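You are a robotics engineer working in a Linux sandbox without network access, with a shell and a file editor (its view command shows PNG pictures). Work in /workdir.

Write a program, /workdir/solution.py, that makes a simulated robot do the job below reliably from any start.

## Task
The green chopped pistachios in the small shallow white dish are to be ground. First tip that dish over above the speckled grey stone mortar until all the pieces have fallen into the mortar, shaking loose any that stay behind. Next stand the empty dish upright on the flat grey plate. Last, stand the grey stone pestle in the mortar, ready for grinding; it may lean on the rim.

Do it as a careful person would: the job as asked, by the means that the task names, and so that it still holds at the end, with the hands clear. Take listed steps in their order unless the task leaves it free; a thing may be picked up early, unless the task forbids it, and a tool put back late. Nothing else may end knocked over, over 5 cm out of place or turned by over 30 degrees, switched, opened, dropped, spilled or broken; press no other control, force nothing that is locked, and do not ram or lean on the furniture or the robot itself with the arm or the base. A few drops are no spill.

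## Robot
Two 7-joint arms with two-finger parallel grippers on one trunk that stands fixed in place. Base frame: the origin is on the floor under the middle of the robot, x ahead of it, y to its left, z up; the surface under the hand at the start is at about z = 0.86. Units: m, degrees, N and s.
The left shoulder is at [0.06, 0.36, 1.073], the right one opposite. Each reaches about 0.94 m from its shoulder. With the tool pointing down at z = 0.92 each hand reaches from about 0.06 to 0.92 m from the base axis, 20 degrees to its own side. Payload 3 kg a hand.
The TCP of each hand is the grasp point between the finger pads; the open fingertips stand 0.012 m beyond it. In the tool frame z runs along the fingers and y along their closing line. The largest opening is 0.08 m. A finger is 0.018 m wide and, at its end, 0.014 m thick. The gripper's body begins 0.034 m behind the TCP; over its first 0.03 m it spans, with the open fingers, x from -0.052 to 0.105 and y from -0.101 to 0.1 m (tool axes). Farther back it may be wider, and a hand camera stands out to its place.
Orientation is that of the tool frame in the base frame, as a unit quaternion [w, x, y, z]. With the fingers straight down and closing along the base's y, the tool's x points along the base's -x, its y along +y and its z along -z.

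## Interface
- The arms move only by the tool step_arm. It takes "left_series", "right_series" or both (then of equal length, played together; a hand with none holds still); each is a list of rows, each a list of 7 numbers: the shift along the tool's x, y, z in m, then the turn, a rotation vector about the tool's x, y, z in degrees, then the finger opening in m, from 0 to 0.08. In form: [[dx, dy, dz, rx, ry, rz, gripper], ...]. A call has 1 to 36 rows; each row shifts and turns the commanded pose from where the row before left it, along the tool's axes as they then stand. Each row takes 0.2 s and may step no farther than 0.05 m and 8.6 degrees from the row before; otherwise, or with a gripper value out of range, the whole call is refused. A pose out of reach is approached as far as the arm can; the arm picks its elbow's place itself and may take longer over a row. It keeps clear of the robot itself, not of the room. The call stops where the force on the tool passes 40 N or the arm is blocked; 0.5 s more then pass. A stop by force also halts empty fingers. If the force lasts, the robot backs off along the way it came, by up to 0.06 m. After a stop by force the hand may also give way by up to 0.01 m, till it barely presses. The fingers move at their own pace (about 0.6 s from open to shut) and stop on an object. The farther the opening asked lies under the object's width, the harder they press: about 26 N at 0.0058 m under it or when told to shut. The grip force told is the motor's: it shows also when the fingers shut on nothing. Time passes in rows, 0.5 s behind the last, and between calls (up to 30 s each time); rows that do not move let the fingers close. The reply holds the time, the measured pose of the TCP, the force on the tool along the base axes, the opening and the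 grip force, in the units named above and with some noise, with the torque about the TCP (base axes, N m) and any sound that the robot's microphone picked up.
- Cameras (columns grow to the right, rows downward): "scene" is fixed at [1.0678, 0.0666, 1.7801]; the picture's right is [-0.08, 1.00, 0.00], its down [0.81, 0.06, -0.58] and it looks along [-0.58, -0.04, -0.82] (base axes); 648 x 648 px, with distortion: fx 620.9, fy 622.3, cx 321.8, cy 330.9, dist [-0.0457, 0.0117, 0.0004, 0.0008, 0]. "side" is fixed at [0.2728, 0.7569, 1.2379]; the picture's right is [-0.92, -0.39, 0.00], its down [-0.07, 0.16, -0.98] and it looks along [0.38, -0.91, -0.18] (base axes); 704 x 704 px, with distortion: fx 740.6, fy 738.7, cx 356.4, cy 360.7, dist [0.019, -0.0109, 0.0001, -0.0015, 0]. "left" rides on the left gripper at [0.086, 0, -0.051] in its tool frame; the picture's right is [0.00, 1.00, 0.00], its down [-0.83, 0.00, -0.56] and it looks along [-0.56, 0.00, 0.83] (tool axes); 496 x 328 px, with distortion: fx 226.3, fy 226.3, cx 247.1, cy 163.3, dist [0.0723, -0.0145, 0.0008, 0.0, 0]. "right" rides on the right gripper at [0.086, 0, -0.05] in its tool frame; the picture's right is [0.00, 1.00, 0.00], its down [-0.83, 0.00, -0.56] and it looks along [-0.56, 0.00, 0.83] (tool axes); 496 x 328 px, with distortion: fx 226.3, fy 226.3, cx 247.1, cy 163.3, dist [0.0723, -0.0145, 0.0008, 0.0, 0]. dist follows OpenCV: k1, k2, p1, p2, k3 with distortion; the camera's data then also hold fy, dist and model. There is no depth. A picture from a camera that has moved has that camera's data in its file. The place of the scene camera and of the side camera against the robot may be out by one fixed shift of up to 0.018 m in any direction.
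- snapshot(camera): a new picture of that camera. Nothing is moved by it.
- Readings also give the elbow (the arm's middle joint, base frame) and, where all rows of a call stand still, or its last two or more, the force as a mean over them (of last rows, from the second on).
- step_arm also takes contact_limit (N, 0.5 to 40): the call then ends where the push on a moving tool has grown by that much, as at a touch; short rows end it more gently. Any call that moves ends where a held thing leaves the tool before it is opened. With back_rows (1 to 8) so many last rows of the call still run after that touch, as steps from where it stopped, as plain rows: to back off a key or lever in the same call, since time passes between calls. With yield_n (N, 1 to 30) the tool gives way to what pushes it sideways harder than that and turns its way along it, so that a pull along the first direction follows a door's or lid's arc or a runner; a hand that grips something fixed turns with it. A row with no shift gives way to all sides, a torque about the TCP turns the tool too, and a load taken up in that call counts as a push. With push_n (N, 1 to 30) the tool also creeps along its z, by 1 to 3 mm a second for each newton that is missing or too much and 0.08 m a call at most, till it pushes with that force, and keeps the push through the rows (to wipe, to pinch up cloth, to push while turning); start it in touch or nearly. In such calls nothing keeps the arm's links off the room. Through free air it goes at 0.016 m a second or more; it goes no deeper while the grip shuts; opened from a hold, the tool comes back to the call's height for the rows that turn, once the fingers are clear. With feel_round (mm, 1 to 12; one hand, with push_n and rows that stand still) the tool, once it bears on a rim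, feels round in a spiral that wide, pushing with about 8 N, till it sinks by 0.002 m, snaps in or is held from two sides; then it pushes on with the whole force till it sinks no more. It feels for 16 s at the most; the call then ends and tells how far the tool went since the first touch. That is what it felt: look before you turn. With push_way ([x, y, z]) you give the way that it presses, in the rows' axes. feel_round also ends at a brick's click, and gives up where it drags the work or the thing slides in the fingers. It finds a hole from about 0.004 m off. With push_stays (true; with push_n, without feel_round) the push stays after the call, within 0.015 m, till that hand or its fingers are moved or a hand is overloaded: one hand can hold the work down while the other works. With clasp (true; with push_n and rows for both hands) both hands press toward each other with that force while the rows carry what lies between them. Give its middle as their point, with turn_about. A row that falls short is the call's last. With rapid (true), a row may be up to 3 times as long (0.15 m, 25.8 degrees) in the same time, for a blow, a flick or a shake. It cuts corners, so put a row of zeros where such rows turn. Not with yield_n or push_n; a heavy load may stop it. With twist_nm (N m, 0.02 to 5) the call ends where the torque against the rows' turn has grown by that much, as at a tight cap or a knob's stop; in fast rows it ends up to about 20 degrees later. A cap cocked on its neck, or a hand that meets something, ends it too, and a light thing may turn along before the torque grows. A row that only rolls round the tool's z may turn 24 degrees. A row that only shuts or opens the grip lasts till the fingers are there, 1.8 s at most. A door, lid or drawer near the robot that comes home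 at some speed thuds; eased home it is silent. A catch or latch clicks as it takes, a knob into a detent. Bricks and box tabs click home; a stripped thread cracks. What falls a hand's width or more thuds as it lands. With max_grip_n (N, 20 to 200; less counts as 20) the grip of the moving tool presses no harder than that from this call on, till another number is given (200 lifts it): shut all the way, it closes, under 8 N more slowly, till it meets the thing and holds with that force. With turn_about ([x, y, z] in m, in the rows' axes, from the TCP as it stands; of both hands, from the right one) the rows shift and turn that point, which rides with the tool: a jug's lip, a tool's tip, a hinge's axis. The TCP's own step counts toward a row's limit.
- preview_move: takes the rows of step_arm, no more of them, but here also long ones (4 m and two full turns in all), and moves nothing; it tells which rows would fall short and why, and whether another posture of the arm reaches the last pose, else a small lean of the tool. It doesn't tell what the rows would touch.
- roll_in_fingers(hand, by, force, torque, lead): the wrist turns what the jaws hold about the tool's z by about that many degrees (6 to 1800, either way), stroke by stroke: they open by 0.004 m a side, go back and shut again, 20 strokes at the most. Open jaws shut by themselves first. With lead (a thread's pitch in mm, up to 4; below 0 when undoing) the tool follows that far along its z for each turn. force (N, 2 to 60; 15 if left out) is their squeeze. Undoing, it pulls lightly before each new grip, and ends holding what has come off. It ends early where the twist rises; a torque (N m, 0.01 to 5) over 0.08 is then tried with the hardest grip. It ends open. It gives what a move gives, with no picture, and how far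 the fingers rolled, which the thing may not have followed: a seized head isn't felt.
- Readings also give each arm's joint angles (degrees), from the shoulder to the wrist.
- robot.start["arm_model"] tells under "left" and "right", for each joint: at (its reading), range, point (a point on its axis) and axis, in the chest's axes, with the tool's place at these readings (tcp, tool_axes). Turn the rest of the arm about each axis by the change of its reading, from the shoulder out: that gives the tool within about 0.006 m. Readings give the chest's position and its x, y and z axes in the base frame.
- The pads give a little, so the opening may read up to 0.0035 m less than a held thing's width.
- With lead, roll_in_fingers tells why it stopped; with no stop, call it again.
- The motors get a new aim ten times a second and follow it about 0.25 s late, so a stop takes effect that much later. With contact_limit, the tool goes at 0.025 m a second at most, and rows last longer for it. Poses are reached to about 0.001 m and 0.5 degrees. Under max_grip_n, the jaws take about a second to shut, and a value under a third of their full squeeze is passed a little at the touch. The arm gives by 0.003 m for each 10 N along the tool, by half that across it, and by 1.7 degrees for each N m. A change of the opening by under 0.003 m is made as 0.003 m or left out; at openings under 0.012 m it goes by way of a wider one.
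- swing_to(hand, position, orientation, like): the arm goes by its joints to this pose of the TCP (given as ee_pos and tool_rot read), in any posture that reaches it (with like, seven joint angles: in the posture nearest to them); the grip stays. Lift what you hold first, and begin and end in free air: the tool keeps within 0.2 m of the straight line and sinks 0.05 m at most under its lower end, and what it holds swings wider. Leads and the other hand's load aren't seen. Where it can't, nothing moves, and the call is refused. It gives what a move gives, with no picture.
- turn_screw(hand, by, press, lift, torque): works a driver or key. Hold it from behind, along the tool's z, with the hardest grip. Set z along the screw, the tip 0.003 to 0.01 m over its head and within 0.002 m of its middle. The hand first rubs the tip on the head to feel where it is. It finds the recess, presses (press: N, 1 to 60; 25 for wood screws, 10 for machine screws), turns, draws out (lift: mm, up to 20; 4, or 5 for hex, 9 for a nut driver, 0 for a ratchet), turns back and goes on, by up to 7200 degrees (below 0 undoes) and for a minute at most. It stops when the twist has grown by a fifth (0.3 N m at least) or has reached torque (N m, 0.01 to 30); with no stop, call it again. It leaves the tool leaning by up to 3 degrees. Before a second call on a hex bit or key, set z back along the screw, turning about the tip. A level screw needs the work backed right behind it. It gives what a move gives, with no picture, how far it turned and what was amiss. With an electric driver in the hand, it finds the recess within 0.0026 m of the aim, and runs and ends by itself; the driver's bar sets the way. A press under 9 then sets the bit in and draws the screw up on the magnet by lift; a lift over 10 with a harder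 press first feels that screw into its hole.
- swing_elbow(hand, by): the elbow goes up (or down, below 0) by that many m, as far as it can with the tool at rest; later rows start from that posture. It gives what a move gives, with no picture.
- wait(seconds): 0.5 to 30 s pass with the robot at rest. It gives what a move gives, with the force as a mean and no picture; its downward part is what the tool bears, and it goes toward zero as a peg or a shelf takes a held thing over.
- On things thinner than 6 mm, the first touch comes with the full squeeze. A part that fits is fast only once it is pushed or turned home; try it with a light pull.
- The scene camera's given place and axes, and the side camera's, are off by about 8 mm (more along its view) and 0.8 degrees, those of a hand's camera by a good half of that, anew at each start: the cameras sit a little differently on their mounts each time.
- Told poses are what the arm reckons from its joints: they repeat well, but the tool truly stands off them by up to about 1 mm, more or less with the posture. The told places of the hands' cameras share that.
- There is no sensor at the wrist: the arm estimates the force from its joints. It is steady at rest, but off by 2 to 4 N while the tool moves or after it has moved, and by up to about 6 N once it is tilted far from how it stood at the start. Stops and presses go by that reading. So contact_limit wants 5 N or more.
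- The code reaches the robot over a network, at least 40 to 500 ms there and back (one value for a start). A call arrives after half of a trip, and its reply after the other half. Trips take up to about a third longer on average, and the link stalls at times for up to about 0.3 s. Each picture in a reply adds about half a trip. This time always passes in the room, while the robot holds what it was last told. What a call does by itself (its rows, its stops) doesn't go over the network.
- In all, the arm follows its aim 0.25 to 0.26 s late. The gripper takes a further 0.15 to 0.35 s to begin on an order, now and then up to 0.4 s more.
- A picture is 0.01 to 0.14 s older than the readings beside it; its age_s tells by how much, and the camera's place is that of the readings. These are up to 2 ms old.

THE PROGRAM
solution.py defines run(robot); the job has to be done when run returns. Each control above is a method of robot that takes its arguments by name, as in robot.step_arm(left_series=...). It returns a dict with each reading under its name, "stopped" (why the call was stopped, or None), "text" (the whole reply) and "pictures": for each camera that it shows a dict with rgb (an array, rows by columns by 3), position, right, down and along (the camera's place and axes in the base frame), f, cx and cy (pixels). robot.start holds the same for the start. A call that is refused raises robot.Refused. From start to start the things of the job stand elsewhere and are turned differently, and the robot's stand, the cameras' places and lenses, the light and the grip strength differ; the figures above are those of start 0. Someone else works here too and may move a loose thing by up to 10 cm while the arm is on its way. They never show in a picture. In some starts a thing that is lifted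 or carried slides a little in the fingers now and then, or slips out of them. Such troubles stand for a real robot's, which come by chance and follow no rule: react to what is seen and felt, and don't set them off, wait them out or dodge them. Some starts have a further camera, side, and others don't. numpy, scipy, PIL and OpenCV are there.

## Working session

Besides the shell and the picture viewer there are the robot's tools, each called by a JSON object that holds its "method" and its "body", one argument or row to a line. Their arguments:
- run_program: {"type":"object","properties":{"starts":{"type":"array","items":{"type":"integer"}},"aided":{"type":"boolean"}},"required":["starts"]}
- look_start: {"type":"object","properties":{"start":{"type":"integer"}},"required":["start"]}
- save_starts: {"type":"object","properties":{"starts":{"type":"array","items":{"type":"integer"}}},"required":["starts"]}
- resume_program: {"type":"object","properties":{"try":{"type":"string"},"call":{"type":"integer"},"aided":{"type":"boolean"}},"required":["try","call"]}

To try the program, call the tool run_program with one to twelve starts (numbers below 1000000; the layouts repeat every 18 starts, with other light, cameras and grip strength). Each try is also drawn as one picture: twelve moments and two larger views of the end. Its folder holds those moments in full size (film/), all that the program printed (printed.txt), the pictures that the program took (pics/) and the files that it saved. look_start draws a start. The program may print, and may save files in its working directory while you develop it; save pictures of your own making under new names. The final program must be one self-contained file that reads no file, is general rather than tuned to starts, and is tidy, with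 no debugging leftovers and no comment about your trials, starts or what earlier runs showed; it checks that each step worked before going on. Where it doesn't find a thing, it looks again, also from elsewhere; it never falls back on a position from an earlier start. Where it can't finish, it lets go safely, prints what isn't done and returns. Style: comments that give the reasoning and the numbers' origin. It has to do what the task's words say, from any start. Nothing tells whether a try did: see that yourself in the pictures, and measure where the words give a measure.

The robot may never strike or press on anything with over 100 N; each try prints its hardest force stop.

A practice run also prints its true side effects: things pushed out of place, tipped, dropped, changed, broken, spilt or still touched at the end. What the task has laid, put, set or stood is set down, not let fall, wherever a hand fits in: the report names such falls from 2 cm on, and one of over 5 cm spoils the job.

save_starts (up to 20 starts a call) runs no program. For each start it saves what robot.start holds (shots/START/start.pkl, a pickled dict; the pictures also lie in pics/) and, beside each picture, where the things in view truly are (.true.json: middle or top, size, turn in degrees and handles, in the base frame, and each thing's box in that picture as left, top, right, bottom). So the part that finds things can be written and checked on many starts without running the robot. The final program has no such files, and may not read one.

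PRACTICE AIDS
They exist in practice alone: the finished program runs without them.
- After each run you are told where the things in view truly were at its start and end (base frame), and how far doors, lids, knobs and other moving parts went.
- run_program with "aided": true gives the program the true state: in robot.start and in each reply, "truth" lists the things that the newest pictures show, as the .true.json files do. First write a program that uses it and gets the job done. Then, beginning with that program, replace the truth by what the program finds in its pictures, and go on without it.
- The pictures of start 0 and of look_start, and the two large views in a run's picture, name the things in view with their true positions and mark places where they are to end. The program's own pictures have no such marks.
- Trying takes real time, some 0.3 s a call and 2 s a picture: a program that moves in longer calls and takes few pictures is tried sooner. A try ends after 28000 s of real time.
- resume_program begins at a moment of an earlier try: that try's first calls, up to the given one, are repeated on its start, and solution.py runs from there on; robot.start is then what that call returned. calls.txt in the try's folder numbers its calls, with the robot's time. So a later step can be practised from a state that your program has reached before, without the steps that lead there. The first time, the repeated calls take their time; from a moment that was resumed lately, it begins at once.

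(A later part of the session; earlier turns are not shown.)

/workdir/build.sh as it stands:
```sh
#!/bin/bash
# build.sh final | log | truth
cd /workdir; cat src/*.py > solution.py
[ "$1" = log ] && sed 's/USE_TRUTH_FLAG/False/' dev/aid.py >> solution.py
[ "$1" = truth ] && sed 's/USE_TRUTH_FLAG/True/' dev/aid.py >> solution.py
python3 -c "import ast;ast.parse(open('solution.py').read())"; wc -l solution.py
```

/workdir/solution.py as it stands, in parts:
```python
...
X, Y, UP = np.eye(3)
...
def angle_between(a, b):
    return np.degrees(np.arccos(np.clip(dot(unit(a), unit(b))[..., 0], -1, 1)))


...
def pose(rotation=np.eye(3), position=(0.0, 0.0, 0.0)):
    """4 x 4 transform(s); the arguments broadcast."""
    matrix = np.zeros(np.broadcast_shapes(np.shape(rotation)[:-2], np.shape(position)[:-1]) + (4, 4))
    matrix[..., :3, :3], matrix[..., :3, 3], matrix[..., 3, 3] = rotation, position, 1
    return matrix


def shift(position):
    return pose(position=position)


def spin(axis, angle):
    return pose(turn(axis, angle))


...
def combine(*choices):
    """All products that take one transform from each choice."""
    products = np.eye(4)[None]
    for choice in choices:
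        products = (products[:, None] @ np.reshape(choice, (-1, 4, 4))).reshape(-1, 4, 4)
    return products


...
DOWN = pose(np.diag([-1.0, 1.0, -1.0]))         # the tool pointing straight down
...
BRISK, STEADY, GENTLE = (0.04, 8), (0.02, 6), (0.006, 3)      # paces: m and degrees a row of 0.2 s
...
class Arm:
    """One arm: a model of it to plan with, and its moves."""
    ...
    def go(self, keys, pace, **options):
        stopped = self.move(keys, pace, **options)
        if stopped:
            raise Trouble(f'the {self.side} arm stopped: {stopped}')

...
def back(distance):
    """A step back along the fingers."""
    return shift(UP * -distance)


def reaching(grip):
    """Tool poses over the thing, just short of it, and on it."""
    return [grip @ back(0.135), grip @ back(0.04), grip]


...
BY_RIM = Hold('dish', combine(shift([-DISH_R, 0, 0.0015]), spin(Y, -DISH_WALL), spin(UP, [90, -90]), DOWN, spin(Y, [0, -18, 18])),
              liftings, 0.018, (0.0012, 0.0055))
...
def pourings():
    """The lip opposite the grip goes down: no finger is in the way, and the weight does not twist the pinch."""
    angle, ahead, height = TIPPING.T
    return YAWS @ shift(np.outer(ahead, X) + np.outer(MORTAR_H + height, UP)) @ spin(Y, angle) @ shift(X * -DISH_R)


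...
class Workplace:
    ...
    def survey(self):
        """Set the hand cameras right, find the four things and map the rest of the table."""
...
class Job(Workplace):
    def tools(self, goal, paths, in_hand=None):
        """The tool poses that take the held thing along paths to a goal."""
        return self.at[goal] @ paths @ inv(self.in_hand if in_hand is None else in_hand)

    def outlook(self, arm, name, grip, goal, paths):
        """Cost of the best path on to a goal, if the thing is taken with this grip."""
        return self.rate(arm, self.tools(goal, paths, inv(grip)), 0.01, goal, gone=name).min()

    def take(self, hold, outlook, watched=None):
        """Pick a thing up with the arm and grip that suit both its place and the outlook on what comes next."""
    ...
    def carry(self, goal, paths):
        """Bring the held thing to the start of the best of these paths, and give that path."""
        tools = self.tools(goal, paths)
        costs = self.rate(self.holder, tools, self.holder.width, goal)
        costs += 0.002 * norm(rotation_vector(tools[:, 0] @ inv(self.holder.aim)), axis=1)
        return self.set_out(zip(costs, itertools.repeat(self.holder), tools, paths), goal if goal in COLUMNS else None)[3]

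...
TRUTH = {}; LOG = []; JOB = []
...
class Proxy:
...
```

```bash
cd /workdir && for s in 0 6 3; do echo "=== $s"; head -42 runs/007_start$s/printed.txt | cut -c1-170; done
```

```text
=== 0
  t=4.1 right n=9 p=[0.4252, -0.1256, 1.1762] w=0.0799 gf=0.1 F=[0.4, -2.7, 1.4] q=[25.7, -31.6, 3.4, 138.3, 12.0, 59.2, -36.0] stop=None 
  t=9.1 left n=18 p=[0.7133, 0.0157, 1.0211] w=0.0799 gf=0.0 F=[0.9, 3.1, 0.1] q=[18.8, 33.5, 15.6, 81.5, -26.0, 60.5, -17.0] stop=None 
  t=10.8 left n=1 p=[0.7133, 0.0158, 1.0208] w=0.0178 gf=0.0 F=[1.2, 2.6, 0.5] q=[18.7, 33.4, 15.6, 81.7, -26.0, 60.3, -17.0] stop=None 
  t=13.3 left n=5 p=[0.7369, 0.0286, 0.9298] w=0.0178 gf=0.0 F=[1.4, 0.7, -0.8] q=[18.5, 41.8, 13.2, 81.1, -28.4, 52.5, -15.8] stop=None 
  t=16.5 left n=7 p=[0.7456, 0.0346, 0.891] w=0.0178 gf=0.1 F=[-0.4, 0.4, -0.5] q=[18.5, 45.9, 12.1, 79.8, -29.2, 49.5, -15.5] stop=None 
  t=18.0 left n=1 p=[0.7459, 0.0347, 0.8914] w=0.0041 gf=25.7 F=[0.1, 0.5, 0.0] q=[18.5, 45.9, 12.1, 79.8, -29.3, 49.5, -15.6] stop=None 
  t=19.9 left n=5 p=[0.7464, 0.0349, 0.9217] w=0.0041 gf=26.0 F=[0.0, 3.4, 0.2] q=[18.2, 43.5, 12.8, 79.4, -28.2, 52.2, -16.8] stop=None 
  t=22.1 left n=6 p=[0.7139, 0.0159, 1.0208] w=0.0041 gf=25.9 F=[3.0, 1.0, -1.3] q=[19.3, 33.5, 14.9, 81.4, -25.5, 60.6, -17.2] stop=None 
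    held dish tilt 0 off [-0.7 -0.4  0.3]
  t=28.8 left n=20 p=[0.5195, 0.0375, 1.0174] w=0.0038 gf=26.1 F=[1.2, 1.8, 0.9] q=[24.1, 7.3, 15.6, 117.7, -20.5, 59.6, 20.5] stop=None 
    held dish tilt 0 off [-0.3 -0.1 -0.3]
  t=34.7 left n=19 p=[0.5286, 0.0532, 1.0534] w=0.0038 gf=25.8 F=[0.6, -0.2, -1.1] q=[6.4, 10.4, 12.1, 115.0, 51.8, 77.2, -34.3] stop=None 
    held dish tilt 70 off [-0.2  0.3  0.9]
  t=44.1 left n=36 p=[0.5654, 0.1169, 1.0804] w=0.0024 gf=26.2 F=[-0.3, 0.8, 0.6] q=[-9.1, 31.7, 13.7, 105.4, 77.2, 115.3, -43.3] stop=None 
  t=45.8 left n=4 p=[0.5691, 0.1243, 1.0848] w=0.0024 gf=26.2 F=[-0.7, 1.1, -0.1] q=[-10.5, 34.1, 14.6, 104.6, 79.7, 118.9, -43.0] stop=None 
  t=48.9 left n=8 p=[0.5698, 0.1233, 1.0845] w=0.0024 gf=25.4 F=[0.3, -0.4, -1.0] q=[-10.8, 34.2, 15.1, 104.5, 79.6, 118.7, -42.9] stop=None 
  t=53.0 left n=26 p=[0.5256, 0.0479, 1.051] w=0.0 gf=20.4 F=[0.4, 0.0, 0.4] q=[7.6, 8.4, 13.6, 116.1, 46.5, 72.1, -30.6] stop=stopped in row 14 (left hand): the held thi
Trying again: the left arm stopped: stopped in row 14 (left hand): the held thing left the tool; the commanded pose is now the measured one.
  t=56.5 left n=9 p=[0.491, 0.0632, 1.2305] w=0.0 gf=20.0 F=[2.7, 1.8, -0.1] q=[11.0, -5.6, 21.6, 100.6, 3.5, 87.0, 32.4] stop=None 
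Trying again: no arm has a way there.
Trying again: no arm has a way there.
Trying again: no arm has a way there.
Trying again: no arm has a way there.
Trying again: no arm has a way there.
Giving up: a step went wrong too often.
  t=60.9 left n=9 p=[0.5562, 0.3223, 1.2241] w=0.0 gf=20.6 F=[1.5, -0.6, -0.3] q=[-0.5, -11.4, 4.3, 108.8, 0.9, 82.7, 3.4] stop=None 
  t=64.1 right n=9 p=[0.4821, -0.1934, 1.3197] w=0.0799 gf=0.1 F=[1.6, 0.3, -0.5] q=[8.4, -15.9, 10.6, 98.8, 2.8, 97.0, 19.3] stop=None 
Not done: the pistachios are not all in the mortar; the dish is not on the plate; the pestle does not stand in the mortar.
=== 6
  t=4.2 right n=9 p=[0.5168, -0.1917, 1.1764] w=0.08 gf=0.0 F=[0.2, 2.1, 1.6] q=[18.3, -20.7, -1.6, 128.8, 12.7, 59.9, -48.4] stop=None 
  t=11.1 left n=27 p=[0.7798, 0.1415, 1.0215] w=0.08 gf=0.0 F=[0.1, -0.1, 2.0] q=[-2.7, 35.3, 22.9, 81.8, -2.1, 53.7, -134.2] stop=None 
  t=13.0 left n=1 p=[0.7798, 0.1418, 1.0213] w=0.0177 gf=0.0 F=[0.3, 0.2, 1.7] q=[-2.7, 35.2, 22.9, 81.9, -2.1, 53.5, -134.0] stop=None 
  t=15.9 left n=5 p=[0.7928, 0.1197, 0.9288] w=0.0177 gf=0.1 F=[-0.6, -0.2, 0.6] q=[0.4, 44.9, 21.3, 79.6, -4.9, 46.1, -132.6] stop=None 
  t=19.4 left n=7 p=[0.7979, 0.11, 0.8906] w=0.0177 gf=0.1 F=[1.2, 1.3, 0.8] q=[1.9, 49.6, 20.6, 77.4, -5.9, 43.7, -132.1] stop=None 
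  t=21.0 left n=1 p=[0.798, 0.1103, 0.8911] w=0.0027 gf=38.9 F=[0.9, 0.5, 1.8] q=[1.9, 49.5, 20.6, 77.4, -6.0, 43.7, -132.1] stop=None 
  t=23.0 left n=5 p=[0.7977, 0.11, 0.9216] w=0.0023 gf=39.1 F=[-0.1, 0.2, -1.5] q=[1.5, 47.1, 21.2, 77.0, -5.7, 46.5, -131.8] stop=None 
  t=25.3 left n=6 p=[0.7794, 0.1414, 1.0206] w=0.0023 gf=38.6 F=[-0.4, -0.5, -0.1] q=[-3.5, 35.4, 23.9, 81.9, -2.9, 53.6, -133.6] stop=None 
    held dish tilt 3 off [ 0.   0.4 -8.6]
  t=34.4 left n=29 p=[0.6241, -0.033, 1.0164] w=0.0015 gf=38.7 F=[-2.0, 2.0, -0.4] q=[41.1, 31.8, -3.3, 80.8, -13.3, 74.6, 27.5] stop=None 
    held dish tilt 6 off [  0.2   0.1 -13.4]
  t=39.6 left n=19 p=[0.6245, -0.0317, 1.0463] w=0.0 gf=30.3 F=[1.1, 1.6, -0.1] q=[18.6, 22.4, 10.7, 96.8, 34.8, 57.6, -4.8] stop=stopped in row 15 (left hand): the held 
Trying again: the left arm stopped: stopped in row 15 (left hand): the held thing left the tool; the commanded pose is now the measured one.
  t=44.9 left n=18 p=[0.6133, 0.262, 1.2722] w=0.0 gf=30.0 F=[-0.6, 0.2, -1.0] q=[11.0, 1.8, -1.0, 86.7, 0.1, 91.5, 10.0] stop=None 
  t=50.1 right n=18 p=[0.6171, -0.0067, 1.2343] w=0.08 gf=0.0 F=[-1.2, 2.0, -0.3] q=[28.1, 9.0, 7.8, 87.7, -13.0, 69.0, -141.1] stop=None 
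Trying again: no arm has a way there.
Trying again: no arm has a way there.
Trying again: no arm has a way there.
Trying again: no arm has a way there.
Trying again: no arm has a way there.
Giving up: a step went wrong too often.
  t=59.1 right n=27 p=[0.481, -0.2337, 1.286] w=0.08 gf=0.1 F=[0.5, 2.1, -0.1] q=[18.4, -20.1, -1.3, 108.3, -0.5, 91.5, 17.3] stop=None 
Not done: the pistachios are not all in the mortar; the dish is not on the plate; the pestle does not stand in the mortar.
=== 3
  t=3.6 right n=9 p=[0.6195, -0.2088, 1.1757] w=0.08 gf=0.1 F=[0.6, -0.2, -0.1] q=[11.0, -4.0, 0.7, 111.3, 14.3, 61.7, -53.8] stop=None 
  t=6.3 left n=10 p=[0.7904, 0.2096, 1.0146] w=0.08 gf=0.1 F=[0.6, -0.7, 0.6] q=[9.0, 29.4, 5.8, 91.3, -25.9, 43.4, 12.7] stop=None 
  t=8.0 left n=1 p=[0.7902, 0.2097, 1.0146] w=0.0183 gf=0.1 F=[0.5, -0.7, 0.7] q=[9.0, 29.3, 5.8, 91.4, -25.9, 43.3, 12.7] stop=None 
  t=9.8 left n=5 p=[0.8245, 0.2258, 0.928] w=0.0183 gf=0.1 F=[1.2, 0.4, 0.5] q=[8.6, 41.2, 3.8, 84.9, -27.3, 37.4, 13.1] stop=None 
  t=12.2 left n=7 p=[0.8394, 0.2336, 0.8918] w=0.0183 gf=0.1 F=[0.5, -1.6, 0.6] q=[8.3, 46.9, 3.0, 80.5, -27.5, 35.8, 12.7] stop=None 
  t=13.8 left n=1 p=[0.8392, 0.2336, 0.8914] w=0.004 gf=27.6 F=[0.4, -1.7, 0.6] q=[8.3, 46.9, 3.1, 80.6, -27.4, 35.8, 12.7] stop=None 
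  t=15.4 left n=5 p=[0.8394, 0.233, 0.9215] w=0.004 gf=27.0 F=[0.4, -1.0, -1.2] q=[8.0, 44.3, 3.7, 80.7, -26.5, 38.3, 11.5] stop=None 
  t=17.3 left n=6 p=[0.7899, 0.21, 1.0145] w=0.004 gf=26.9 F=[0.7, -0.3, -0.1] q=[9.5, 29.2, 5.1, 91.6, -25.4, 43.1, 12.4] stop=None 
    held dish tilt 1 off [ 0.6 -0.9  0.7]
  t=20.3 right n=9 p=[0.7399, -0.2411, 1.1762] w=0.08 gf=0.1 F=[-0.1, 0.4, 0.6] q=[5.2, 24.0, 0.0, 71.6, 17.0, 83.0, -86.6] stop=None 
  t=25.2 left n=20 p=[0.7265, -0.0497, 1.0158] w=0.004 gf=27.0 F=[1.0, 0.5, -1.4] q=[30.7, 40.5, 7.1, 71.3, -29.5, 59.6, 31.5] stop=None 
    held dish tilt 1 off [ 0.9 -0.1  0.4]
  t=30.0 left n=19 p=[0.73, -0.0329, 1.0525] w=0.004 gf=27.0 F=[1.5, -2.1, 1.4] q=[-15.3, 43.8, 52.2, 90.1, 28.6, 33.6, -7.6] stop=None 
    held dish tilt 69 off [1.3 0.7 0.8]
  t=38.2 left n=36 p=[0.7493, 0.0384, 1.0785] w=0.004 gf=26.9 F=[3.5, -0.1, 2.6] q=[-36.6, 74.0, 75.8, 89.6, 53.3, 46.8, -31.1] stop=None 
  t=39.6 left n=4 p=[0.752, 0.0461, 1.0839] w=0.004 gf=27.2 F=[2.8, -0.9, 2.3] q=[-37.3, 77.5, 77.3, 88.8, 55.2, 49.2, -32.1] stop=None 
  t=42.2 left n=8 p=[0.7521, 0.0465, 1.0835] w=0.0034 gf=27.3 F=[2.9, -2.0, 2.6] q=[-37.6, 78.0, 77.7, 89.0, 54.5, 48.8, -31.8] stop=None 
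  t=48.4 left n=26 p=[0.726, -0.0499, 1.0155] w=0.0034 gf=26.6 F=[0.3, -1.0, -1.0] q=[30.9, 40.5, 7.0, 71.4, -30.0, 59.6, 31.4] stop=None 
    held dish tilt 3 off [ 3.2 -1.   0.3]
  t=51.4 right n=9 p=[0.6354, -0.5317, 1.1054] w=0.08 gf=0.0 F=[0.9, 0.8, 2.2] q=[-15.2, 16.7, -5.9, 89.7, 12.5, 87.4, -143.2] stop=None 
  t=58.0 left n=29 p=[0.4576, -0.3819, 1.0188] w=0.0028 gf=26.6 F=[1.0, -0.1, 0.1] q=[46.5, 51.0, 27.3, 60.6, -32.6, 50.8, -16.3] stop=None 
    held dish tilt 5 off [ 0.2 -3.8 -0.6]
  t=59.9 left n=5 p=[0.4877, -0.3823, 0.9236] w=0.0028 gf=26.8 F=[0.0, -0.7, 0.5] q=[47.1, 60.7, 24.3, 56.6, -34.1, 44.3, -17.3] stop=None 
    held dish tilt 5 off [-0.1 -3.6 -0.8]
  t=62.1 left n=5 p=[0.4875, -0.3823, 0.8989] w=0.0028 gf=26.4 F=[2.1, 0.7, 3.5] q=[47.5, 62.7, 23.3, 56.4, -34.7, 42.4, -16.7] stop=None 
  t=63.1 left n=1 p=[0.4874, -0.382, 0.8966] w=0.0177 gf=0.1 F=[2.1, -0.1, 1.4] q=[47.4, 63.0, 23.6, 56.2, -34.4, 42.6, -16.9] stop=None 
  t=64.7 left n=5 p=[0.4741, -0.366, 0.9417] w=0.0177 gf=0.2 F=[1.0, -0.5, -0.3] q=[43.6, 54.2, 26.8, 66.6, -36.2, 42.5, -14.3] stop=None 
  t=66.3 left n=5 p=[0.4554, -0.333, 1.018] w=0.0177 gf=0.2 F=[1.6, -0.8, 0.0] q=[38.8, 40.9, 29.9, 79.0, -33.3, 43.8, -14.2] stop=None 
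  t=71.6 left n=18 p=[0.7403, 0.244, 1.1749] w=0.0177 gf=0.0 F=[0.6, -1.5, 0.8] q=[-21.1, 27.9, 36.2, 72.0, 0.9, 81.5, -79.3] stop=None 
  t=76.3 right n=19 p=[0.5288, 0.0976, 1.0125] w=0.08 gf=0.1 F=[-0.3, 1.0, 1.3] q=[25.5, 19.6, 20.4, 103.9, -6.7, 51.9, -9.1] stop=None 
  t=77.5 right n=1 p=[0.5288, 0.0975, 1.0127] w=0.0561 gf=0.0 F=[-0.5, 1.1, 1.4] q=[25.5, 19.6, 20.4, 104.0, -6.7, 51.9, -9.2] stop=None 
  t=79.3 right n=5 p=[0.534, 0.1063, 0.9177] w=0.0561 gf=0.0 F=[-0.6, 0.4, -0.4] q=[27.5, 28.8, 18.3, 105.2, -10.7, 41.9, -6.7] stop=None 
  t=81.7 right n=7 p=[0.5366, 0.1095, 0.8788] w=0.0561 gf=0.0 F=[-0.8, -0.2, 1.4] q=[28.5, 33.1, 17.1, 104.6, -12.3, 38.2, -5.7] stop=None 
  t=83.0 right n=1 p=[0.5368, 0.1094, 0.8786] w=0.0267 gf=26.6 F=[-1.5, -0.2, 2.2] q=[28.5, 33.2, 17.1, 104.6, -12.3, 38.2, -5.8] stop=None 
  t=85.1 right n=24 p=[0.5415, 0.1164, 0.9217] w=0.0 gf=20.3 F=[-0.3, -0.1, 0.5] q=[28.1, 30.4, 18.2, 101.9, -10.9, 43.6, -6.4] stop=stopped in row 9 (right hand): the he
Trying again: the right arm stopped: stopped in row 9 (right hand): the held thing left the tool; the commanded pose is now the measured one.
  t=86.1 right n=1 p=[0.5414, 0.1165, 0.9214] w=0.0149 gf=0.0 F=[-0.4, 0.0, 0.5] q=[28.1, 30.4, 18.2, 101.9, -10.9, 43.6, -6.4] stop=None 
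  t=87.8 right n=5 p=[0.5359, 0.1079, 1.0195] w=0.0149 gf=0.0 F=[1.0, -0.2, -1.2] q=[26.2, 21.3, 20.3, 100.4, -7.2, 53.8, -8.7] stop=None 
  t=92.4 right n=19 p=[0.5752, -0.2202, 1.2375] w=0.0149 gf=0.2 F=[0.1, 1.5, -0.7] q=[9.3, -4.8, 5.5, 99.6, 0.7, 85.1, 14.4] stop=None 
  t=95.1 left n=9 p=[0.5906, 0.1958, 1.2266] w=0.0177 gf=0.0 F=[1.6, -1.1, -0.1] q=[-17.3, -4.2, 39.1, 101.4, -15.6, 79.5, -95.9] stop=None 
  t=98.6 left n=9 p=[0.741, 0.2434, 1.1744] w=0.0177 gf=0.0 F=[1.1, -1.6, 0.9] q=[-19.6, 27.8, 34.3, 71.5, 1.7, 81.9, -79.4] stop=None 
  t=103.2 right n=19 p=[0.5274, 0.0938, 1.0133] w=0.0149 gf=0.1 F=[0.1, 1.2, 0.1] q=[25.4, 19.0, 20.3, 104.6, -6.6, 52.1, -9.4] stop=None 
```

```bash
cd /workdir
cat > dev/e5.py <<'EOF'

PHASE, ZOFF, LEAN, FORCE = PARAMS
def run(robot):
    global print
    import builtins
    P=builtins.print; print=lambda *a,**k:None
    TRUTH.clear(); LOG.clear()
    robot=Proxy(robot); job=Job(robot); job.survey()
    yaw=TRUTH['dish']['yaw']+PHASE
    Y14=spin(UP,yaw+np.arange(14)*360/14)[:,None]
    r=np.interp(ZOFF,[-.0055,-.0015,.0015],[.0400,.0409,.0413])
    hold=BY_RIM._replace(grips=combine(shift([-r,0,ZOFF]),spin(Y,-LEAN),spin(UP,[90,-90]),DOWN),widths=(.0008,.012),
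        paths=lambda grip: Y14@np.array([*reaching(grip), shift(UP * 0.03) @ grip, grip @ back(0.135)]))
    play=Arm.play; last=[None,None,0]; tag=['take']
    def chunked(arm,poses,**o):
        o['max_grip_n']=FORCE
        if arm is not job.holder: return play(arm,poses,**o)
        for i in range(0,len(poses),4 if tag[0][:5]!='shake' else 36):
            s=play(arm,poses[i:i+4] if tag[0][:5]!='shake' else poses,**o)
            t=TRUTH['dish']; c=1000*(inv(arm.pose@job.in_hand)@shift(t['centre']))[:3,3]+[0,0,14.5]
            exp=angle_between((arm.pose@job.in_hand)[:3,2],UP)
            if last[0] is None or np.abs(c-last[0]).max()>1.6 or abs(arm.width-last[1])>.00025 or s:
                P(f'  t={robot.t:.1f} (+{robot.t-last[2]:.1f}) {tag[0]} z={arm.pose[2,3]:.3f} w={arm.width} d={np.round(c,1)} tilt {t["tilt"]} exp {exp:.0f}', s and s[:60] or ''); last[:2]=c,arm.width
            last[2]=robot.t
            if s: return s
    Arm.play=chunked
    try:
        job.take(hold, lambda arm, grip: job.outlook(arm,'dish',grip,'mortar',pourings()),None)
        arm=job.holder; P('gf',robot.r.wait(seconds=.5)[arm.side+'_grip_force'])
        tag[0]='carry'; path=job.carry('mortar',pourings())
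        for k in range(3):
            tag[0]=f'tip{k}'; arm.go(job.tools('mortar',path),(0.012,4))
            tag[0]=f'shake{k}'; arm.play(shift(np.outer([0.02,0.0]*4,UP))@job.tools('mortar',path[-1]))
            tag[0]=f'back{k}'; arm.go(job.tools('mortar',path[::-1]),STEADY)
        P('held to the end',robot.t,arm.width)
    except Trouble as t: P('LOST',tag[0],str(t)[:80])
EOF
cat > dev/exp.sh <<'EOF'
#!/bin/bash
# exp.sh file params
cd /workdir; ./build.sh truth >/dev/null; sed "s/PARAMS/$2/" dev/$1 >> solution.py
EOF
chmod +x dev/exp.sh; dev/exp.sh e5.py "12.86, .0015, 16, 200"; tail -3 solution.py
```

```text
            tag[0]=f'back{k}'; arm.go(job.tools('mortar',path[::-1]),STEADY)
        P('held to the end',robot.t,arm.width)
    except Trouble as t: P('LOST',tag[0],str(t)[:80])
```

{"method": "run_program", "body": {
  "starts": [0,6,3,1,2,4],
  "aided": true
}}

```text
start 0: the program ran to its end; ended at 19 s after 11 calls; force stops 0; side effects: none; picture: runs/009_start0/film.png
truly, at the start (base frame, m): dish of chopped pistachios middle [0.782, 0.055, 0.875], turned 9.0 degrees; mortar middle [0.546, 0.083, 0.905], turned 17.0 degrees; side plate middle [0.545, -0.225, 0.87], turned 159.0 degrees; pestle middle [0.776, 0.217, 0.879], turned 166.0 degrees; mortar top [0.546, 0.083, 0.884], turned 17.0 degrees
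truly, at the end (base frame, m): dish of chopped pistachios middle [0.737, 0.039, 0.875], turned 10.0 degrees; mortar middle [0.546, 0.083, 0.905], turned 17.0 degrees; side plate middle [0.545, -0.225, 0.87], turned 159.0 degrees; pestle middle [0.776, 0.217, 0.879], turned 166.0 degrees; mortar top [0.546, 0.083, 0.884], turned 17.0 degrees; pinch bowl middle [0.863, -0.061, 0.881], turned -90.0 degrees; utensil drawer middle [0.663, 0.01, 0.742], slid to 0.0 (shut 0.0, open 0.34); fluted ramekin middle [0.937, -0.03, 0.879], turned -90.0 degrees; ramekin of semolina middle [0.92, 0.16, 0.883], turned -90.0 degrees; small bowl middle [1.03, -0.055, 0.888], turned -90.0 degrees; mixing bowl middle [0.9, -0.25, 0.919], turned -90.0 degrees; ramekin of gram flour middle [1.04, 0.17, 0.883], turned -90.0 degrees; place mat middle [0.96, -0.266, 0.861], its own corners [[0.72, -0.1, 0.862], [0.72, -0.433, 0.862], [1.2, -0.433, 0.862], [1.2, -0.1, 0.862]], 100% lying open
truly, parts that move: utensil drawer slides from 0 (shut) to 340 (open) mm: 0 at the start, 0 to 0 on the way, 0 at the end
  t=16.0 (+16.0) take z=0.915 w=0.0027 d=[-1.2  0.2 -0.5] tilt 0 exp 0 
  t=18.7 (+1.6) take z=0.976 w=0.0 d=[-26.4   1.9 -85.3] tilt 0 exp 0 stopped in row 4 (left hand): the held thing left the tool; 
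LOST take the left arm stopped: stopped in row 4 (left hand): the held thing left the tool

start 6: the program ran to its end; ended at 139 s after 73 calls; force stops 0; side effects: pistachio dish was dropped, not set down; picture: runs/009_start6/film.png
truly, at the start (base frame, m): dish of chopped pistachios middle [0.819, 0.074, 0.875], turned -20.0 degrees; mortar middle [0.638, 0.018, 0.905], turned 175.0 degrees; side plate middle [0.605, -0.3, 0.87], turned -173.0 degrees; pestle middle [0.876, 0.247, 0.879], turned -159.0 degrees; mortar top [0.638, 0.018, 0.884], turned 175.0 degrees
truly, at the end (base frame, m): dish of chopped pistachios middle [0.638, 0.018, 0.902], turned 76.0 degrees; mortar middle [0.638, 0.018, 0.905], turned 175.0 degrees; side plate middle [0.605, -0.3, 0.87], turned -173.0 degrees; pestle middle [0.876, 0.247, 0.879], turned -159.0 degrees; mortar top [0.638, 0.018, 0.884], turned 175.0 degrees; utensil drawer middle [0.713, -0.04, 0.742], slid to 0.0 (shut 0.0, open 0.34); pinch bowl middle [0.913, -0.111, 0.881], turned -90.0 degrees; fluted ramekin middle [0.987, -0.08, 0.879], turned -90.0 degrees; ramekin of semolina middle [0.97, 0.11, 0.883], turned -90.0 degrees; mixing bowl middle [0.95, -0.3, 0.919], turned -90.0 degrees
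truly, parts that move: utensil drawer slides from 0 (shut) to 340 (open) mm: 0 at the start, 0 to 0 on the way, 0 at the end; kitchen scale tare button slides from 0 (shut) to 2 (open) mm: -0 at the start, -0 to -0 on the way, -0 at the end
  t=18.8 (+18.8) take z=0.915 w=0.0025 d=[-0.6  0.6 -0.8] tilt 0 exp 0 
gf 39.2
  t=40.3 (+1.9) carry z=1.025 w=0.0017 d=[ 1.7 -0.1 -9. ] tilt 2 exp 0 
  t=72.4 (+1.9) back0 z=1.047 w=0.0017 d=[ 1.4 -0.4 -7.3] tilt 50 exp 50 
  t=110.0 (+1.6) back1 z=1.018 w=0.0017 d=[ 1.  -0.9 -9.4] tilt 2 exp 0 
  t=129.3 (+2.7) shake2 z=1.085 w=0.0017 d=[ 2.3 -0.5 -5.8] tilt 123 exp 128 
  t=133.0 (+1.9) back2 z=1.058 w=0.0017 d=[ 1.7 -0.4 -9. ] tilt 89 exp 90 
  t=134.8 (+1.8) back2 z=1.054 w=0.0017 d=[  0.5  -0.6 -11.7] tilt 74 exp 70 
  t=138.7 (+2.0) back2 z=1.035 w=0.0 d=[ 74.9   1.1 -70.2] tilt 1 exp 30 stopped in row 4 (left hand): the held thing left the tool; 
LOST back2 the left arm stopped: stopped in row 4 (left hand): the held thing left the tool

start 3: the program ran to its end; ended at 84 s after 58 calls; force stops 0; side effects: pistachio dish was dropped, not set down; picture: runs/009_start3/film.png
truly, at the start (base frame, m): dish of chopped pistachios middle [0.85, 0.273, 0.875], turned -162.0 degrees; mortar middle [0.74, 0.001, 0.905], turned -70.0 degrees; side plate middle [0.55, -0.383, 0.87], turned -101.0 degrees; pestle middle [0.555, 0.139, 0.879], turned 59.0 degrees
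truly, at the end (base frame, m): dish of chopped pistachios middle [0.74, 0.001, 0.903], turned 41.0 degrees; mortar middle [0.74, 0.001, 0.905], turned -70.0 degrees; side plate middle [0.55, -0.383, 0.87], turned -101.0 degrees; pestle middle [0.555, 0.139, 0.879], turned 59.0 degrees; ramekin of semolina middle [0.92, 0.06, 0.883], turned -90.0 degrees; pinch bowl middle [0.863, -0.161, 0.881], turned -90.0 degrees; fluted ramekin middle [0.937, -0.13, 0.879], turned -90.0 degrees; ramekin of gram flour middle [1.04, 0.07, 0.883], turned -90.0 degrees; mixing bowl middle [0.9, -0.35, 0.919], turned -90.0 degrees; small bowl middle [1.03, -0.155, 0.888], turned -90.0 degrees; kitchen scale tare button middle [1.084, 0.195, 0.879], slid to -0.0 (shut 0.0, open 0.002); place mat middle [0.96, -0.366, 0.861], its own corners [[0.72, -0.2, 0.862], [0.72, -0.533, 0.862], [1.2, -0.533, 0.862], [1.2, -0.2, 0.862]], 100% lying open
truly, parts that move: kitchen scale tare button slides from 0 (shut) to 2 (open) mm: -0 at the start, -0 to -0 on the way, -0 at the end
  t=13.2 (+13.2) take z=0.915 w=0.0028 d=[-0.8 -0.8 -0.4] tilt 0 exp 0 
gf 27.3
  t=37.8 (+1.5) tip0 z=1.026 w=0.0025 d=[-0.2 -0.5 -4.4] tilt 15 exp 14 
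  t=43.7 (+1.4) tip0 z=1.055 w=0.0019 d=[ 1.  -0.8 -9.3] tilt 75 exp 74 
  t=51.7 (+2.3) shake0 z=1.086 w=0.0019 d=[ 2.  -0.8 -7.3] tilt 126 exp 128 
  t=59.6 (+1.5) back0 z=1.035 w=0.0019 d=[ 1.6 -0.5 -9.2] tilt 31 exp 30 
  t=70.8 (+1.4) tip1 z=1.058 w=0.0019 d=[ 2.2 -1.  -7.6] tilt 87 exp 90 
  t=72.3 (+1.5) tip1 z=1.070 w=0.0019 d=[ 2.9 -0.8 -5.6] tilt 100 exp 105 
  t=80.3 (+1.4) back1 z=1.058 w=0.0019 d=[ 2.3 -0.4 -7.5] tilt 87 exp 90 
  t=81.7 (+1.4) back1 z=1.054 w=0.0019 d=[  0.3  -0.8 -12.6] tilt 73 exp 70 
  t=84.2 (+1.0) back1 z=1.038 w=0.0 d=[ 82.   -0.8 -62.3] tilt 1 exp 35 stopped in row 4 (left hand): the held thing left the tool; 
LOST back1 the left arm stopped: stopped in row 4 (left hand): the held thing left the tool

start 1: the program ran to its end; ended at 14 s after 11 calls; force stops 0; side effects: none; picture: runs/009_start1/film.png
truly, at the start (base frame, m): dish of chopped pistachios middle [0.902, 0.285, 0.875], turned 21.0 degrees; mortar middle [0.542, 0.06, 0.905], turned -108.0 degrees; side plate middle [0.542, -0.156, 0.87], turned -80.0 degrees; pestle middle [0.706, 0.179, 0.879], turned -96.0 degrees; mortar top [0.542, 0.06, 0.884], turned -108.0 degrees
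truly, at the end (base frame, m): dish of chopped pistachios middle [0.916, 0.294, 0.875], turned 21.0 degrees; mortar middle [0.542, 0.06, 0.905], turned -108.0 degrees; side plate middle [0.542, -0.156, 0.87], turned -80.0 degrees; pestle middle [0.706, 0.179, 0.879], turned -96.0 degrees; mortar top [0.542, 0.06, 0.884], turned -108.0 degrees; ramekin of semolina middle [0.92, 0.11, 0.883], turned -90.0 degrees; kitchen scale tare button middle [1.084, 0.245, 0.879], slid to -0.0 (shut 0.0, open 0.002); ramekin of gram flour middle [1.04, 0.12, 0.883], turned -90.0 degrees; kitchen scale middle [1.17, 0.3, 0.869], turned -90.0 degrees; fluted ramekin middle [0.937, -0.08, 0.879], turned -90.0 degrees; bowl of flour middle [1.2, 0.13, 0.894], turned -90.0 degrees; pinch bowl middle [0.863, -0.111, 0.881], turned -90.0 degrees; small bowl middle [1.031, -0.105, 0.888], turned -90.0 degrees; utensil drawer middle [0.663, -0.04, 0.742], slid to 0.0 (shut 0.0, open 0.34)
truly, parts that move: kitchen scale tare button slides from 0 (shut) to 2 (open) mm: -0 at the start, -0 to -0 on the way, -0 at the end; utensil drawer slides from 0 (shut) to 340 (open) mm: 0 at the start, 0 to 0 on the way, 0 at the end
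  t=12.5 (+12.5) take z=0.915 w=0.0027 d=[-0.8 -0.  -0. ] tilt 0 exp 0 
  t=13.3 (+0.8) take z=0.922 w=0.0076 d=[ -8.2  -0.8 -23.8] tilt 21 exp 0 
  t=13.9 (+0.6) take z=0.927 w=0.0 d=[ 17.2  -1.5 -36.3] tilt 0 exp 0 stopped in row 1 (left hand): the held thing left the tool; 
LOST take the left arm stopped: stopped in row 1 (left hand): the held thing left the tool

start 2: the program ran to its end; ended at 117 s after 72 calls; force stops 0; side effects: pistachio dish is still touched; picture: runs/009_start2/film.png
truly, at the start (base frame, m): dish of chopped pistachios middle [0.871, 0.272, 0.875], turned 4.0 degrees; mortar middle [0.602, 0.093, 0.905], turned 108.0 degrees; side plate middle [0.652, -0.226, 0.87], turned -101.0 degrees; pestle middle [0.581, 0.333, 0.879], turned -28.0 degrees; mortar top [0.602, 0.093, 0.884], turned 108.0 degrees
truly, at the end (base frame, m): dish of chopped pistachios middle [0.594, 0.083, 1.001], turned 6.0 degrees; mortar middle [0.602, 0.093, 0.905], turned 108.0 degrees; side plate middle [0.652, -0.226, 0.87], turned -101.0 degrees; pestle middle [0.581, 0.333, 0.879], turned -28.0 degrees; mortar top [0.602, 0.093, 0.884], turned 108.0 degrees; pinch bowl middle [0.913, -0.111, 0.881], turned -90.0 degrees; ramekin of semolina middle [0.97, 0.11, 0.883], turned -90.0 degrees
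truly, parts that move: kitchen scale tare button slides from 0 (shut) to 2 (open) mm: -0 at the start, -0 to -0 on the way, -0 at the end; utensil drawer slides from 0 (shut) to 340 (open) mm: 0 at the start, 0 to 0 on the way, 0 at the end
  t=14.9 (+14.9) take z=0.915 w=0.0025 d=[-1.1 -0.4  0.2] tilt 0 exp 0 
gf 36.9
held to the end 116.4 0.0025

start 4: the program ran to its end; ended at 98 s after 72 calls; force stops 0; side effects: pistachio dish is still touched; picture: runs/009_start4/film.png
truly, at the start (base frame, m): dish of chopped pistachios middle [0.667, 0.215, 0.875], turned -106.0 degrees; mortar middle [0.666, -0.002, 0.905], turned -156.0 degrees; side plate middle [0.569, -0.244, 0.87], turned 74.0 degrees; pestle middle [0.834, 0.261, 0.879], turned 39.0 degrees; mortar top [0.666, -0.002, 0.884], turned -156.0 degrees; mixing bowl middle [0.9, -0.3, 0.919], turned -90.0 degrees
truly, at the end (base frame, m): dish of chopped pistachios middle [0.674, 0.006, 1.001], turned -122.0 degrees; mortar middle [0.666, -0.002, 0.905], turned -156.0 degrees; side plate middle [0.569, -0.244, 0.87], turned 74.0 degrees; pestle middle [0.834, 0.261, 0.879], turned 39.0 degrees; mortar top [0.666, -0.002, 0.884], turned -156.0 degrees; pinch bowl middle [0.863, -0.111, 0.881], turned -90.0 degrees; ramekin of semolina middle [0.92, 0.11, 0.883], turned -90.0 degrees; fluted ramekin middle [0.937, -0.08, 0.879], turned -90.0 degrees; mixing bowl middle [0.9, -0.3, 0.919], turned -90.0 degrees; ramekin of gram flour middle [1.04, 0.12, 0.883], turned -90.0 degrees; small bowl middle [1.03, -0.105, 0.888], turned -90.0 degrees; place mat middle [0.96, -0.316, 0.861], its own corners [[0.72, -0.15, 0.862], [0.72, -0.483, 0.862], [1.2, -0.483, 0.862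], [1.2, -0.15, 0.862]], 100% lying open
truly, parts that move: kitchen scale tare button slides from 0 (shut) to 2 (open) mm: -0 at the start, -0 to -0 on the way, -0 at the end
  t=10.7 (+10.7) take z=0.915 w=0.0024 d=[-1.   0.   0.6] tilt 0 exp 0 
gf 41.6
  t=34.6 (+1.4) tip0 z=1.058 w=0.0024 d=[-1.8 -0.1 -1.2] tilt 90 exp 90 
  t=75.2 (+1.3) tip2 z=1.025 w=0.0024 d=[-1.  -0.1  0.6] tilt 14 exp 14 
  t=82.2 (+1.5) tip2 z=1.058 w=0.0024 d=[-1.4 -0.1 -1.6] tilt 90 exp 90 
  t=96.7 (+1.4) back2 z=1.022 w=0.0024 d=[-1.3 -0.4  0.4] tilt 10 exp 10 
held to the end 97.7 0.0024
```

```bash
cd /workdir; sed -i 's/for k in range(3):/for k in range(2):/' dev/e5.py; dev/exp.sh e5.py "0, -.0015, 16, 200"
```

```text
(no output)
```

{"method": "run_program", "body": {
  "starts": [0,6,3,1],
  "aided": true
}}

```text
start 0: the program ran to its end; ended at 95 s after 55 calls; force stops 0; side effects: pistachio dish is still touched; picture: runs/010_start0/film.png
truly, at the start (base frame, m): dish of chopped pistachios middle [0.782, 0.055, 0.875], turned 9.0 degrees; mortar middle [0.546, 0.083, 0.905], turned 17.0 degrees; side plate middle [0.545, -0.225, 0.87], turned 159.0 degrees; pestle middle [0.776, 0.217, 0.879], turned 166.0 degrees; mortar top [0.546, 0.083, 0.884], turned 17.0 degrees
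truly, at the end (base frame, m): dish of chopped pistachios middle [0.54, 0.074, 0.999], turned 44.0 degrees; mortar middle [0.546, 0.083, 0.905], turned 17.0 degrees; side plate middle [0.545, -0.225, 0.87], turned 159.0 degrees; pestle middle [0.776, 0.217, 0.879], turned 166.0 degrees; mortar top [0.546, 0.083, 0.884], turned 17.0 degrees; utensil drawer middle [0.663, 0.01, 0.742], slid to 0.0 (shut 0.0, open 0.34); pinch bowl middle [0.863, -0.061, 0.881], turned -90.0 degrees; ramekin of semolina middle [0.92, 0.16, 0.883], turned -90.0 degrees; fluted ramekin middle [0.937, -0.03, 0.879], turned -90.0 degrees; mixing bowl middle [0.9, -0.25, 0.919], turned -90.0 degrees
truly, parts that move: utensil drawer slides from 0 (shut) to 340 (open) mm: 0 at the start, 0 to 0 on the way, 0 at the end
  t=16.0 (+16.0) take z=0.912 w=0.0046 d=[-0.9  0.9 -2. ] tilt 0 exp 0 
gf 26.1
  t=76.0 (+1.7) tip1 z=1.058 w=0.0041 d=[-0.1 -0.4 -2.1] tilt 90 exp 90 
  t=77.7 (+1.7) tip1 z=1.071 w=0.0038 d=[-0.5  0.  -1.6] tilt 105 exp 105 
  t=86.9 (+1.7) back1 z=1.058 w=0.0041 d=[-0.1 -0.1 -2.3] tilt 90 exp 90 
  t=90.3 (+1.7) back1 z=1.045 w=0.0032 d=[-0.4 -0.4 -2.8] tilt 50 exp 50 
held to the end 95.1 0.0032

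start 6: the program ran to its end; ended at 108 s after 58 calls; force stops 0; side effects: pistachio dish is still touched; picture: runs/010_start6/film.png
truly, at the start (base frame, m): dish of chopped pistachios middle [0.819, 0.074, 0.875], turned -20.0 degrees; mortar middle [0.638, 0.018, 0.905], turned 175.0 degrees; side plate middle [0.605, -0.3, 0.87], turned -173.0 degrees; pestle middle [0.876, 0.247, 0.879], turned -159.0 degrees; mortar top [0.638, 0.018, 0.884], turned 175.0 degrees
truly, at the end (base frame, m): dish of chopped pistachios middle [0.636, 0.009, 0.99], turned 88.0 degrees; mortar middle [0.638, 0.018, 0.905], turned 175.0 degrees; side plate middle [0.605, -0.3, 0.87], turned -173.0 degrees; pestle middle [0.876, 0.247, 0.879], turned -159.0 degrees; mortar top [0.638, 0.018, 0.884], turned 175.0 degrees; utensil drawer middle [0.713, -0.04, 0.742], slid to 0.0 (shut 0.0, open 0.34); pinch bowl middle [0.913, -0.111, 0.881], turned -90.0 degrees; fluted ramekin middle [0.987, -0.08, 0.879], turned -90.0 degrees; ramekin of semolina middle [0.97, 0.11, 0.883], turned -90.0 degrees; mixing bowl middle [0.95, -0.3, 0.919], turned -90.0 degrees
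truly, parts that move: utensil drawer slides from 0 (shut) to 340 (open) mm: 0 at the start, 0 to 0 on the way, 0 at the end; kitchen scale tare button slides from 0 (shut) to 2 (open) mm: -0 at the start, -0 to -0 on the way, -0 at the end
  t=17.7 (+17.7) take z=0.912 w=0.0044 d=[-0.6  1.3 -1.9] tilt 0 exp 0 
gf 39.1
  t=39.2 (+1.9) carry z=1.023 w=0.0036 d=[ 0.6  0.2 -3. ] tilt 1 exp 0 
  t=57.3 (+2.0) tip0 z=1.070 w=0.0027 d=[-0.9  0.4 -3.3] tilt 105 exp 105 
  t=74.7 (+1.9) back0 z=1.020 w=0.0023 d=[ 0.7  0.2 -7.5] tilt 10 exp 10 
  t=102.5 (+1.9) back1 z=1.046 w=0.0017 d=[  1.5  -0.6 -10.4] tilt 50 exp 50 
held to the end 107.8 0.0017

start 3: the program ran to its end; ended at 14 s after 11 calls; force stops 0; side effects: none; picture: runs/010_start3/film.png
truly, at the start (base frame, m): dish of chopped pistachios middle [0.85, 0.273, 0.875], turned -162.0 degrees; mortar middle [0.74, 0.001, 0.905], turned -70.0 degrees; side plate middle [0.55, -0.383, 0.87], turned -101.0 degrees; pestle middle [0.555, 0.139, 0.879], turned 59.0 degrees
truly, at the end (base frame, m): dish of chopped pistachios middle [0.805, 0.23, 0.875], turned -162.0 degrees; mortar middle [0.74, 0.001, 0.905], turned -70.0 degrees; side plate middle [0.55, -0.383, 0.87], turned -101.0 degrees; pestle middle [0.555, 0.139, 0.879], turned 59.0 degrees; ramekin of semolina middle [0.92, 0.06, 0.883], turned -90.0 degrees; kitchen scale tare button middle [1.084, 0.195, 0.879], slid to -0.0 (shut 0.0, open 0.002); ramekin of gram flour middle [1.04, 0.07, 0.883], turned -90.0 degrees; kitchen scale middle [1.17, 0.25, 0.869], turned -90.0 degrees; fluted ramekin middle [0.937, -0.13, 0.879], turned -90.0 degrees; pinch bowl middle [0.863, -0.161, 0.881], turned -90.0 degrees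; bowl of flour middle [1.2, 0.08, 0.894], turned -90.0 degrees
truly, parts that move: kitchen scale tare button slides from 0 (shut) to 2 (open) mm: -0 at the start, -0 to -0 on the way, -0 at the end
  t=12.0 (+12.0) take z=0.912 w=0.0047 d=[-0.7  0.3 -1.2] tilt 1 exp 0 
  t=14.1 (+1.3) take z=0.986 w=0.0 d=[-38.3   0.3 -98.3] tilt 0 exp 0 stopped in row 4 (left hand): the held thing left the tool; 
LOST take the left arm stopped: stopped in row 4 (left hand): the held thing left the tool

start 1: the program ran to its end; ended at 79 s after 58 calls; force stops 0; side effects: pistachio dish is still touched; picture: runs/010_start1/film.png
truly, at the start (base frame, m): dish of chopped pistachios middle [0.902, 0.285, 0.875], turned 21.0 degrees; mortar middle [0.542, 0.06, 0.905], turned -108.0 degrees; side plate middle [0.542, -0.156, 0.87], turned -80.0 degrees; pestle middle [0.706, 0.179, 0.879], turned -96.0 degrees; mortar top [0.542, 0.06, 0.884], turned -108.0 degrees
truly, at the end (base frame, m): dish of chopped pistachios middle [0.535, 0.052, 0.998], turned 56.0 degrees; mortar middle [0.542, 0.06, 0.905], turned -108.0 degrees; side plate middle [0.542, -0.156, 0.87], turned -80.0 degrees; pestle middle [0.706, 0.179, 0.879], turned -96.0 degrees; utensil drawer middle [0.663, -0.04, 0.742], slid to 0.0 (shut 0.0, open 0.34); pinch bowl middle [0.863, -0.111, 0.881], turned -90.0 degrees; ramekin of semolina middle [0.92, 0.11, 0.883], turned -90.0 degrees
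truly, parts that move: kitchen scale tare button slides from 0 (shut) to 2 (open) mm: -0 at the start, -0 to -0 on the way, -0 at the end; utensil drawer slides from 0 (shut) to 340 (open) mm: 0 at the start, 0 to 0 on the way, 0 at the end
  t=12.7 (+12.7) take z=0.912 w=0.0042 d=[-0.4 -0.  -0.3] tilt 1 exp 0 
  t=15.8 (+1.0) take z=1.018 w=0.004 d=[-0.6  0.3 -2.2] tilt 1 exp 0 
gf 43.8
  t=38.5 (+1.4) tip0 z=1.054 w=0.0036 d=[-0.9 -0.3 -1.8] tilt 74 exp 74 
  t=48.8 (+1.4) back0 z=1.058 w=0.0027 d=[-1.2 -0.5 -1.9] tilt 90 exp 90 
held to the end 78.9 0.0027
```

View /workdir/runs/010_start3/film.png

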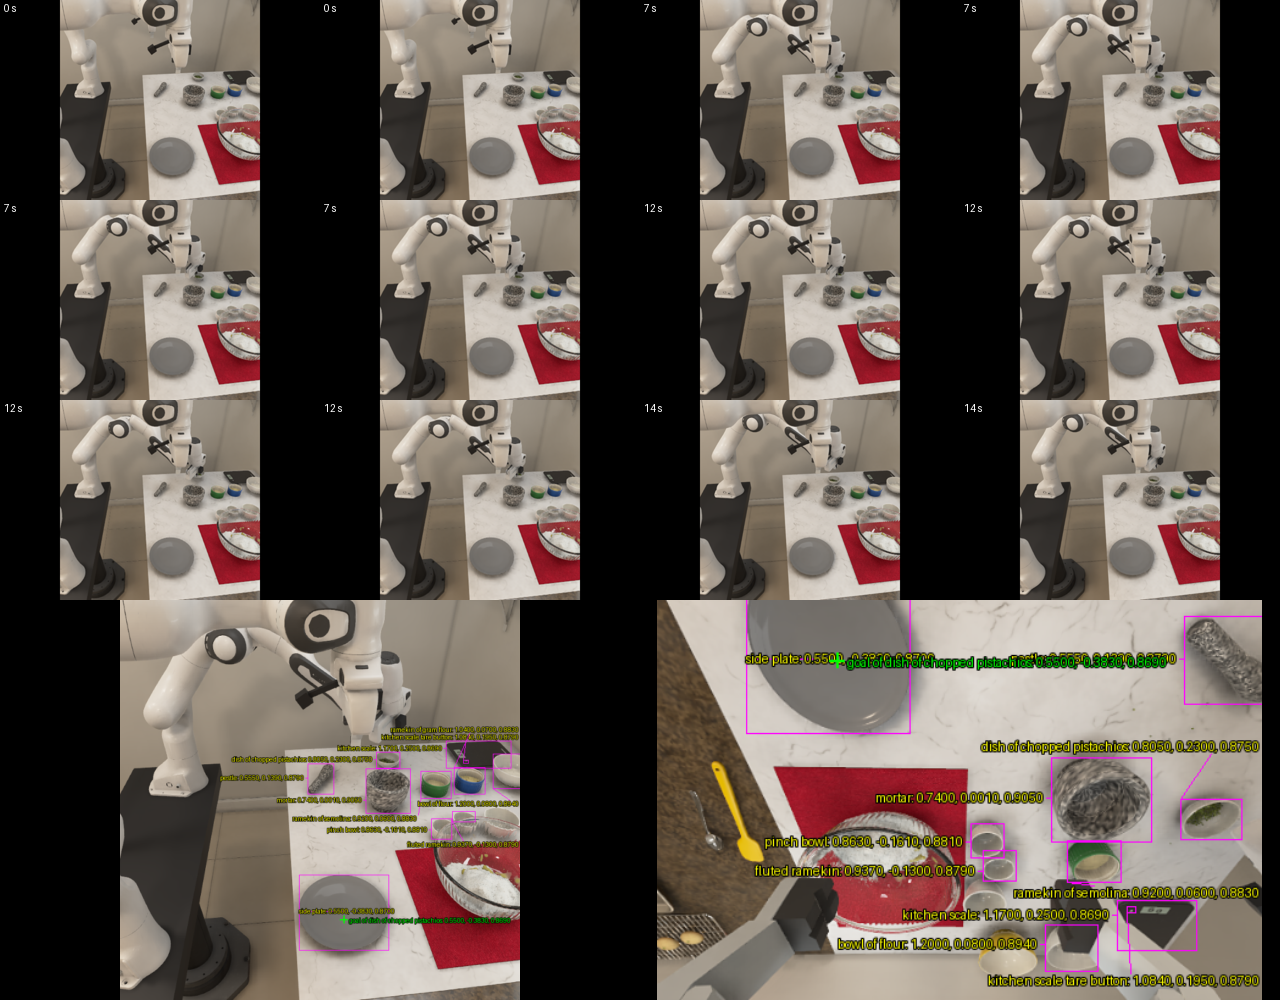

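```bash
cd /workdir; cat runs/010_start3/calls.txt | cut -c1-250; ls runs/010_start3/film
```

```text
1 0.6 s preview_move
2 3.4 s step_arm
3 4.8 s step_arm
4 4.9 s snapshot
5 6.6 s step_arm
6 6.7 s snapshot
7 8.9 s step_arm
8 10.6 s step_arm
9 12.0 s step_arm
10 12.8 s step_arm
11 14.1 s step_arm
00_0s.png
01_0s.png
02_7s.png
03_7s.png
04_7s.png
05_7s.png
06_12s.png
07_12s.png
08_12s.png
09_12s.png
10_14s.png
11_14s.png
```

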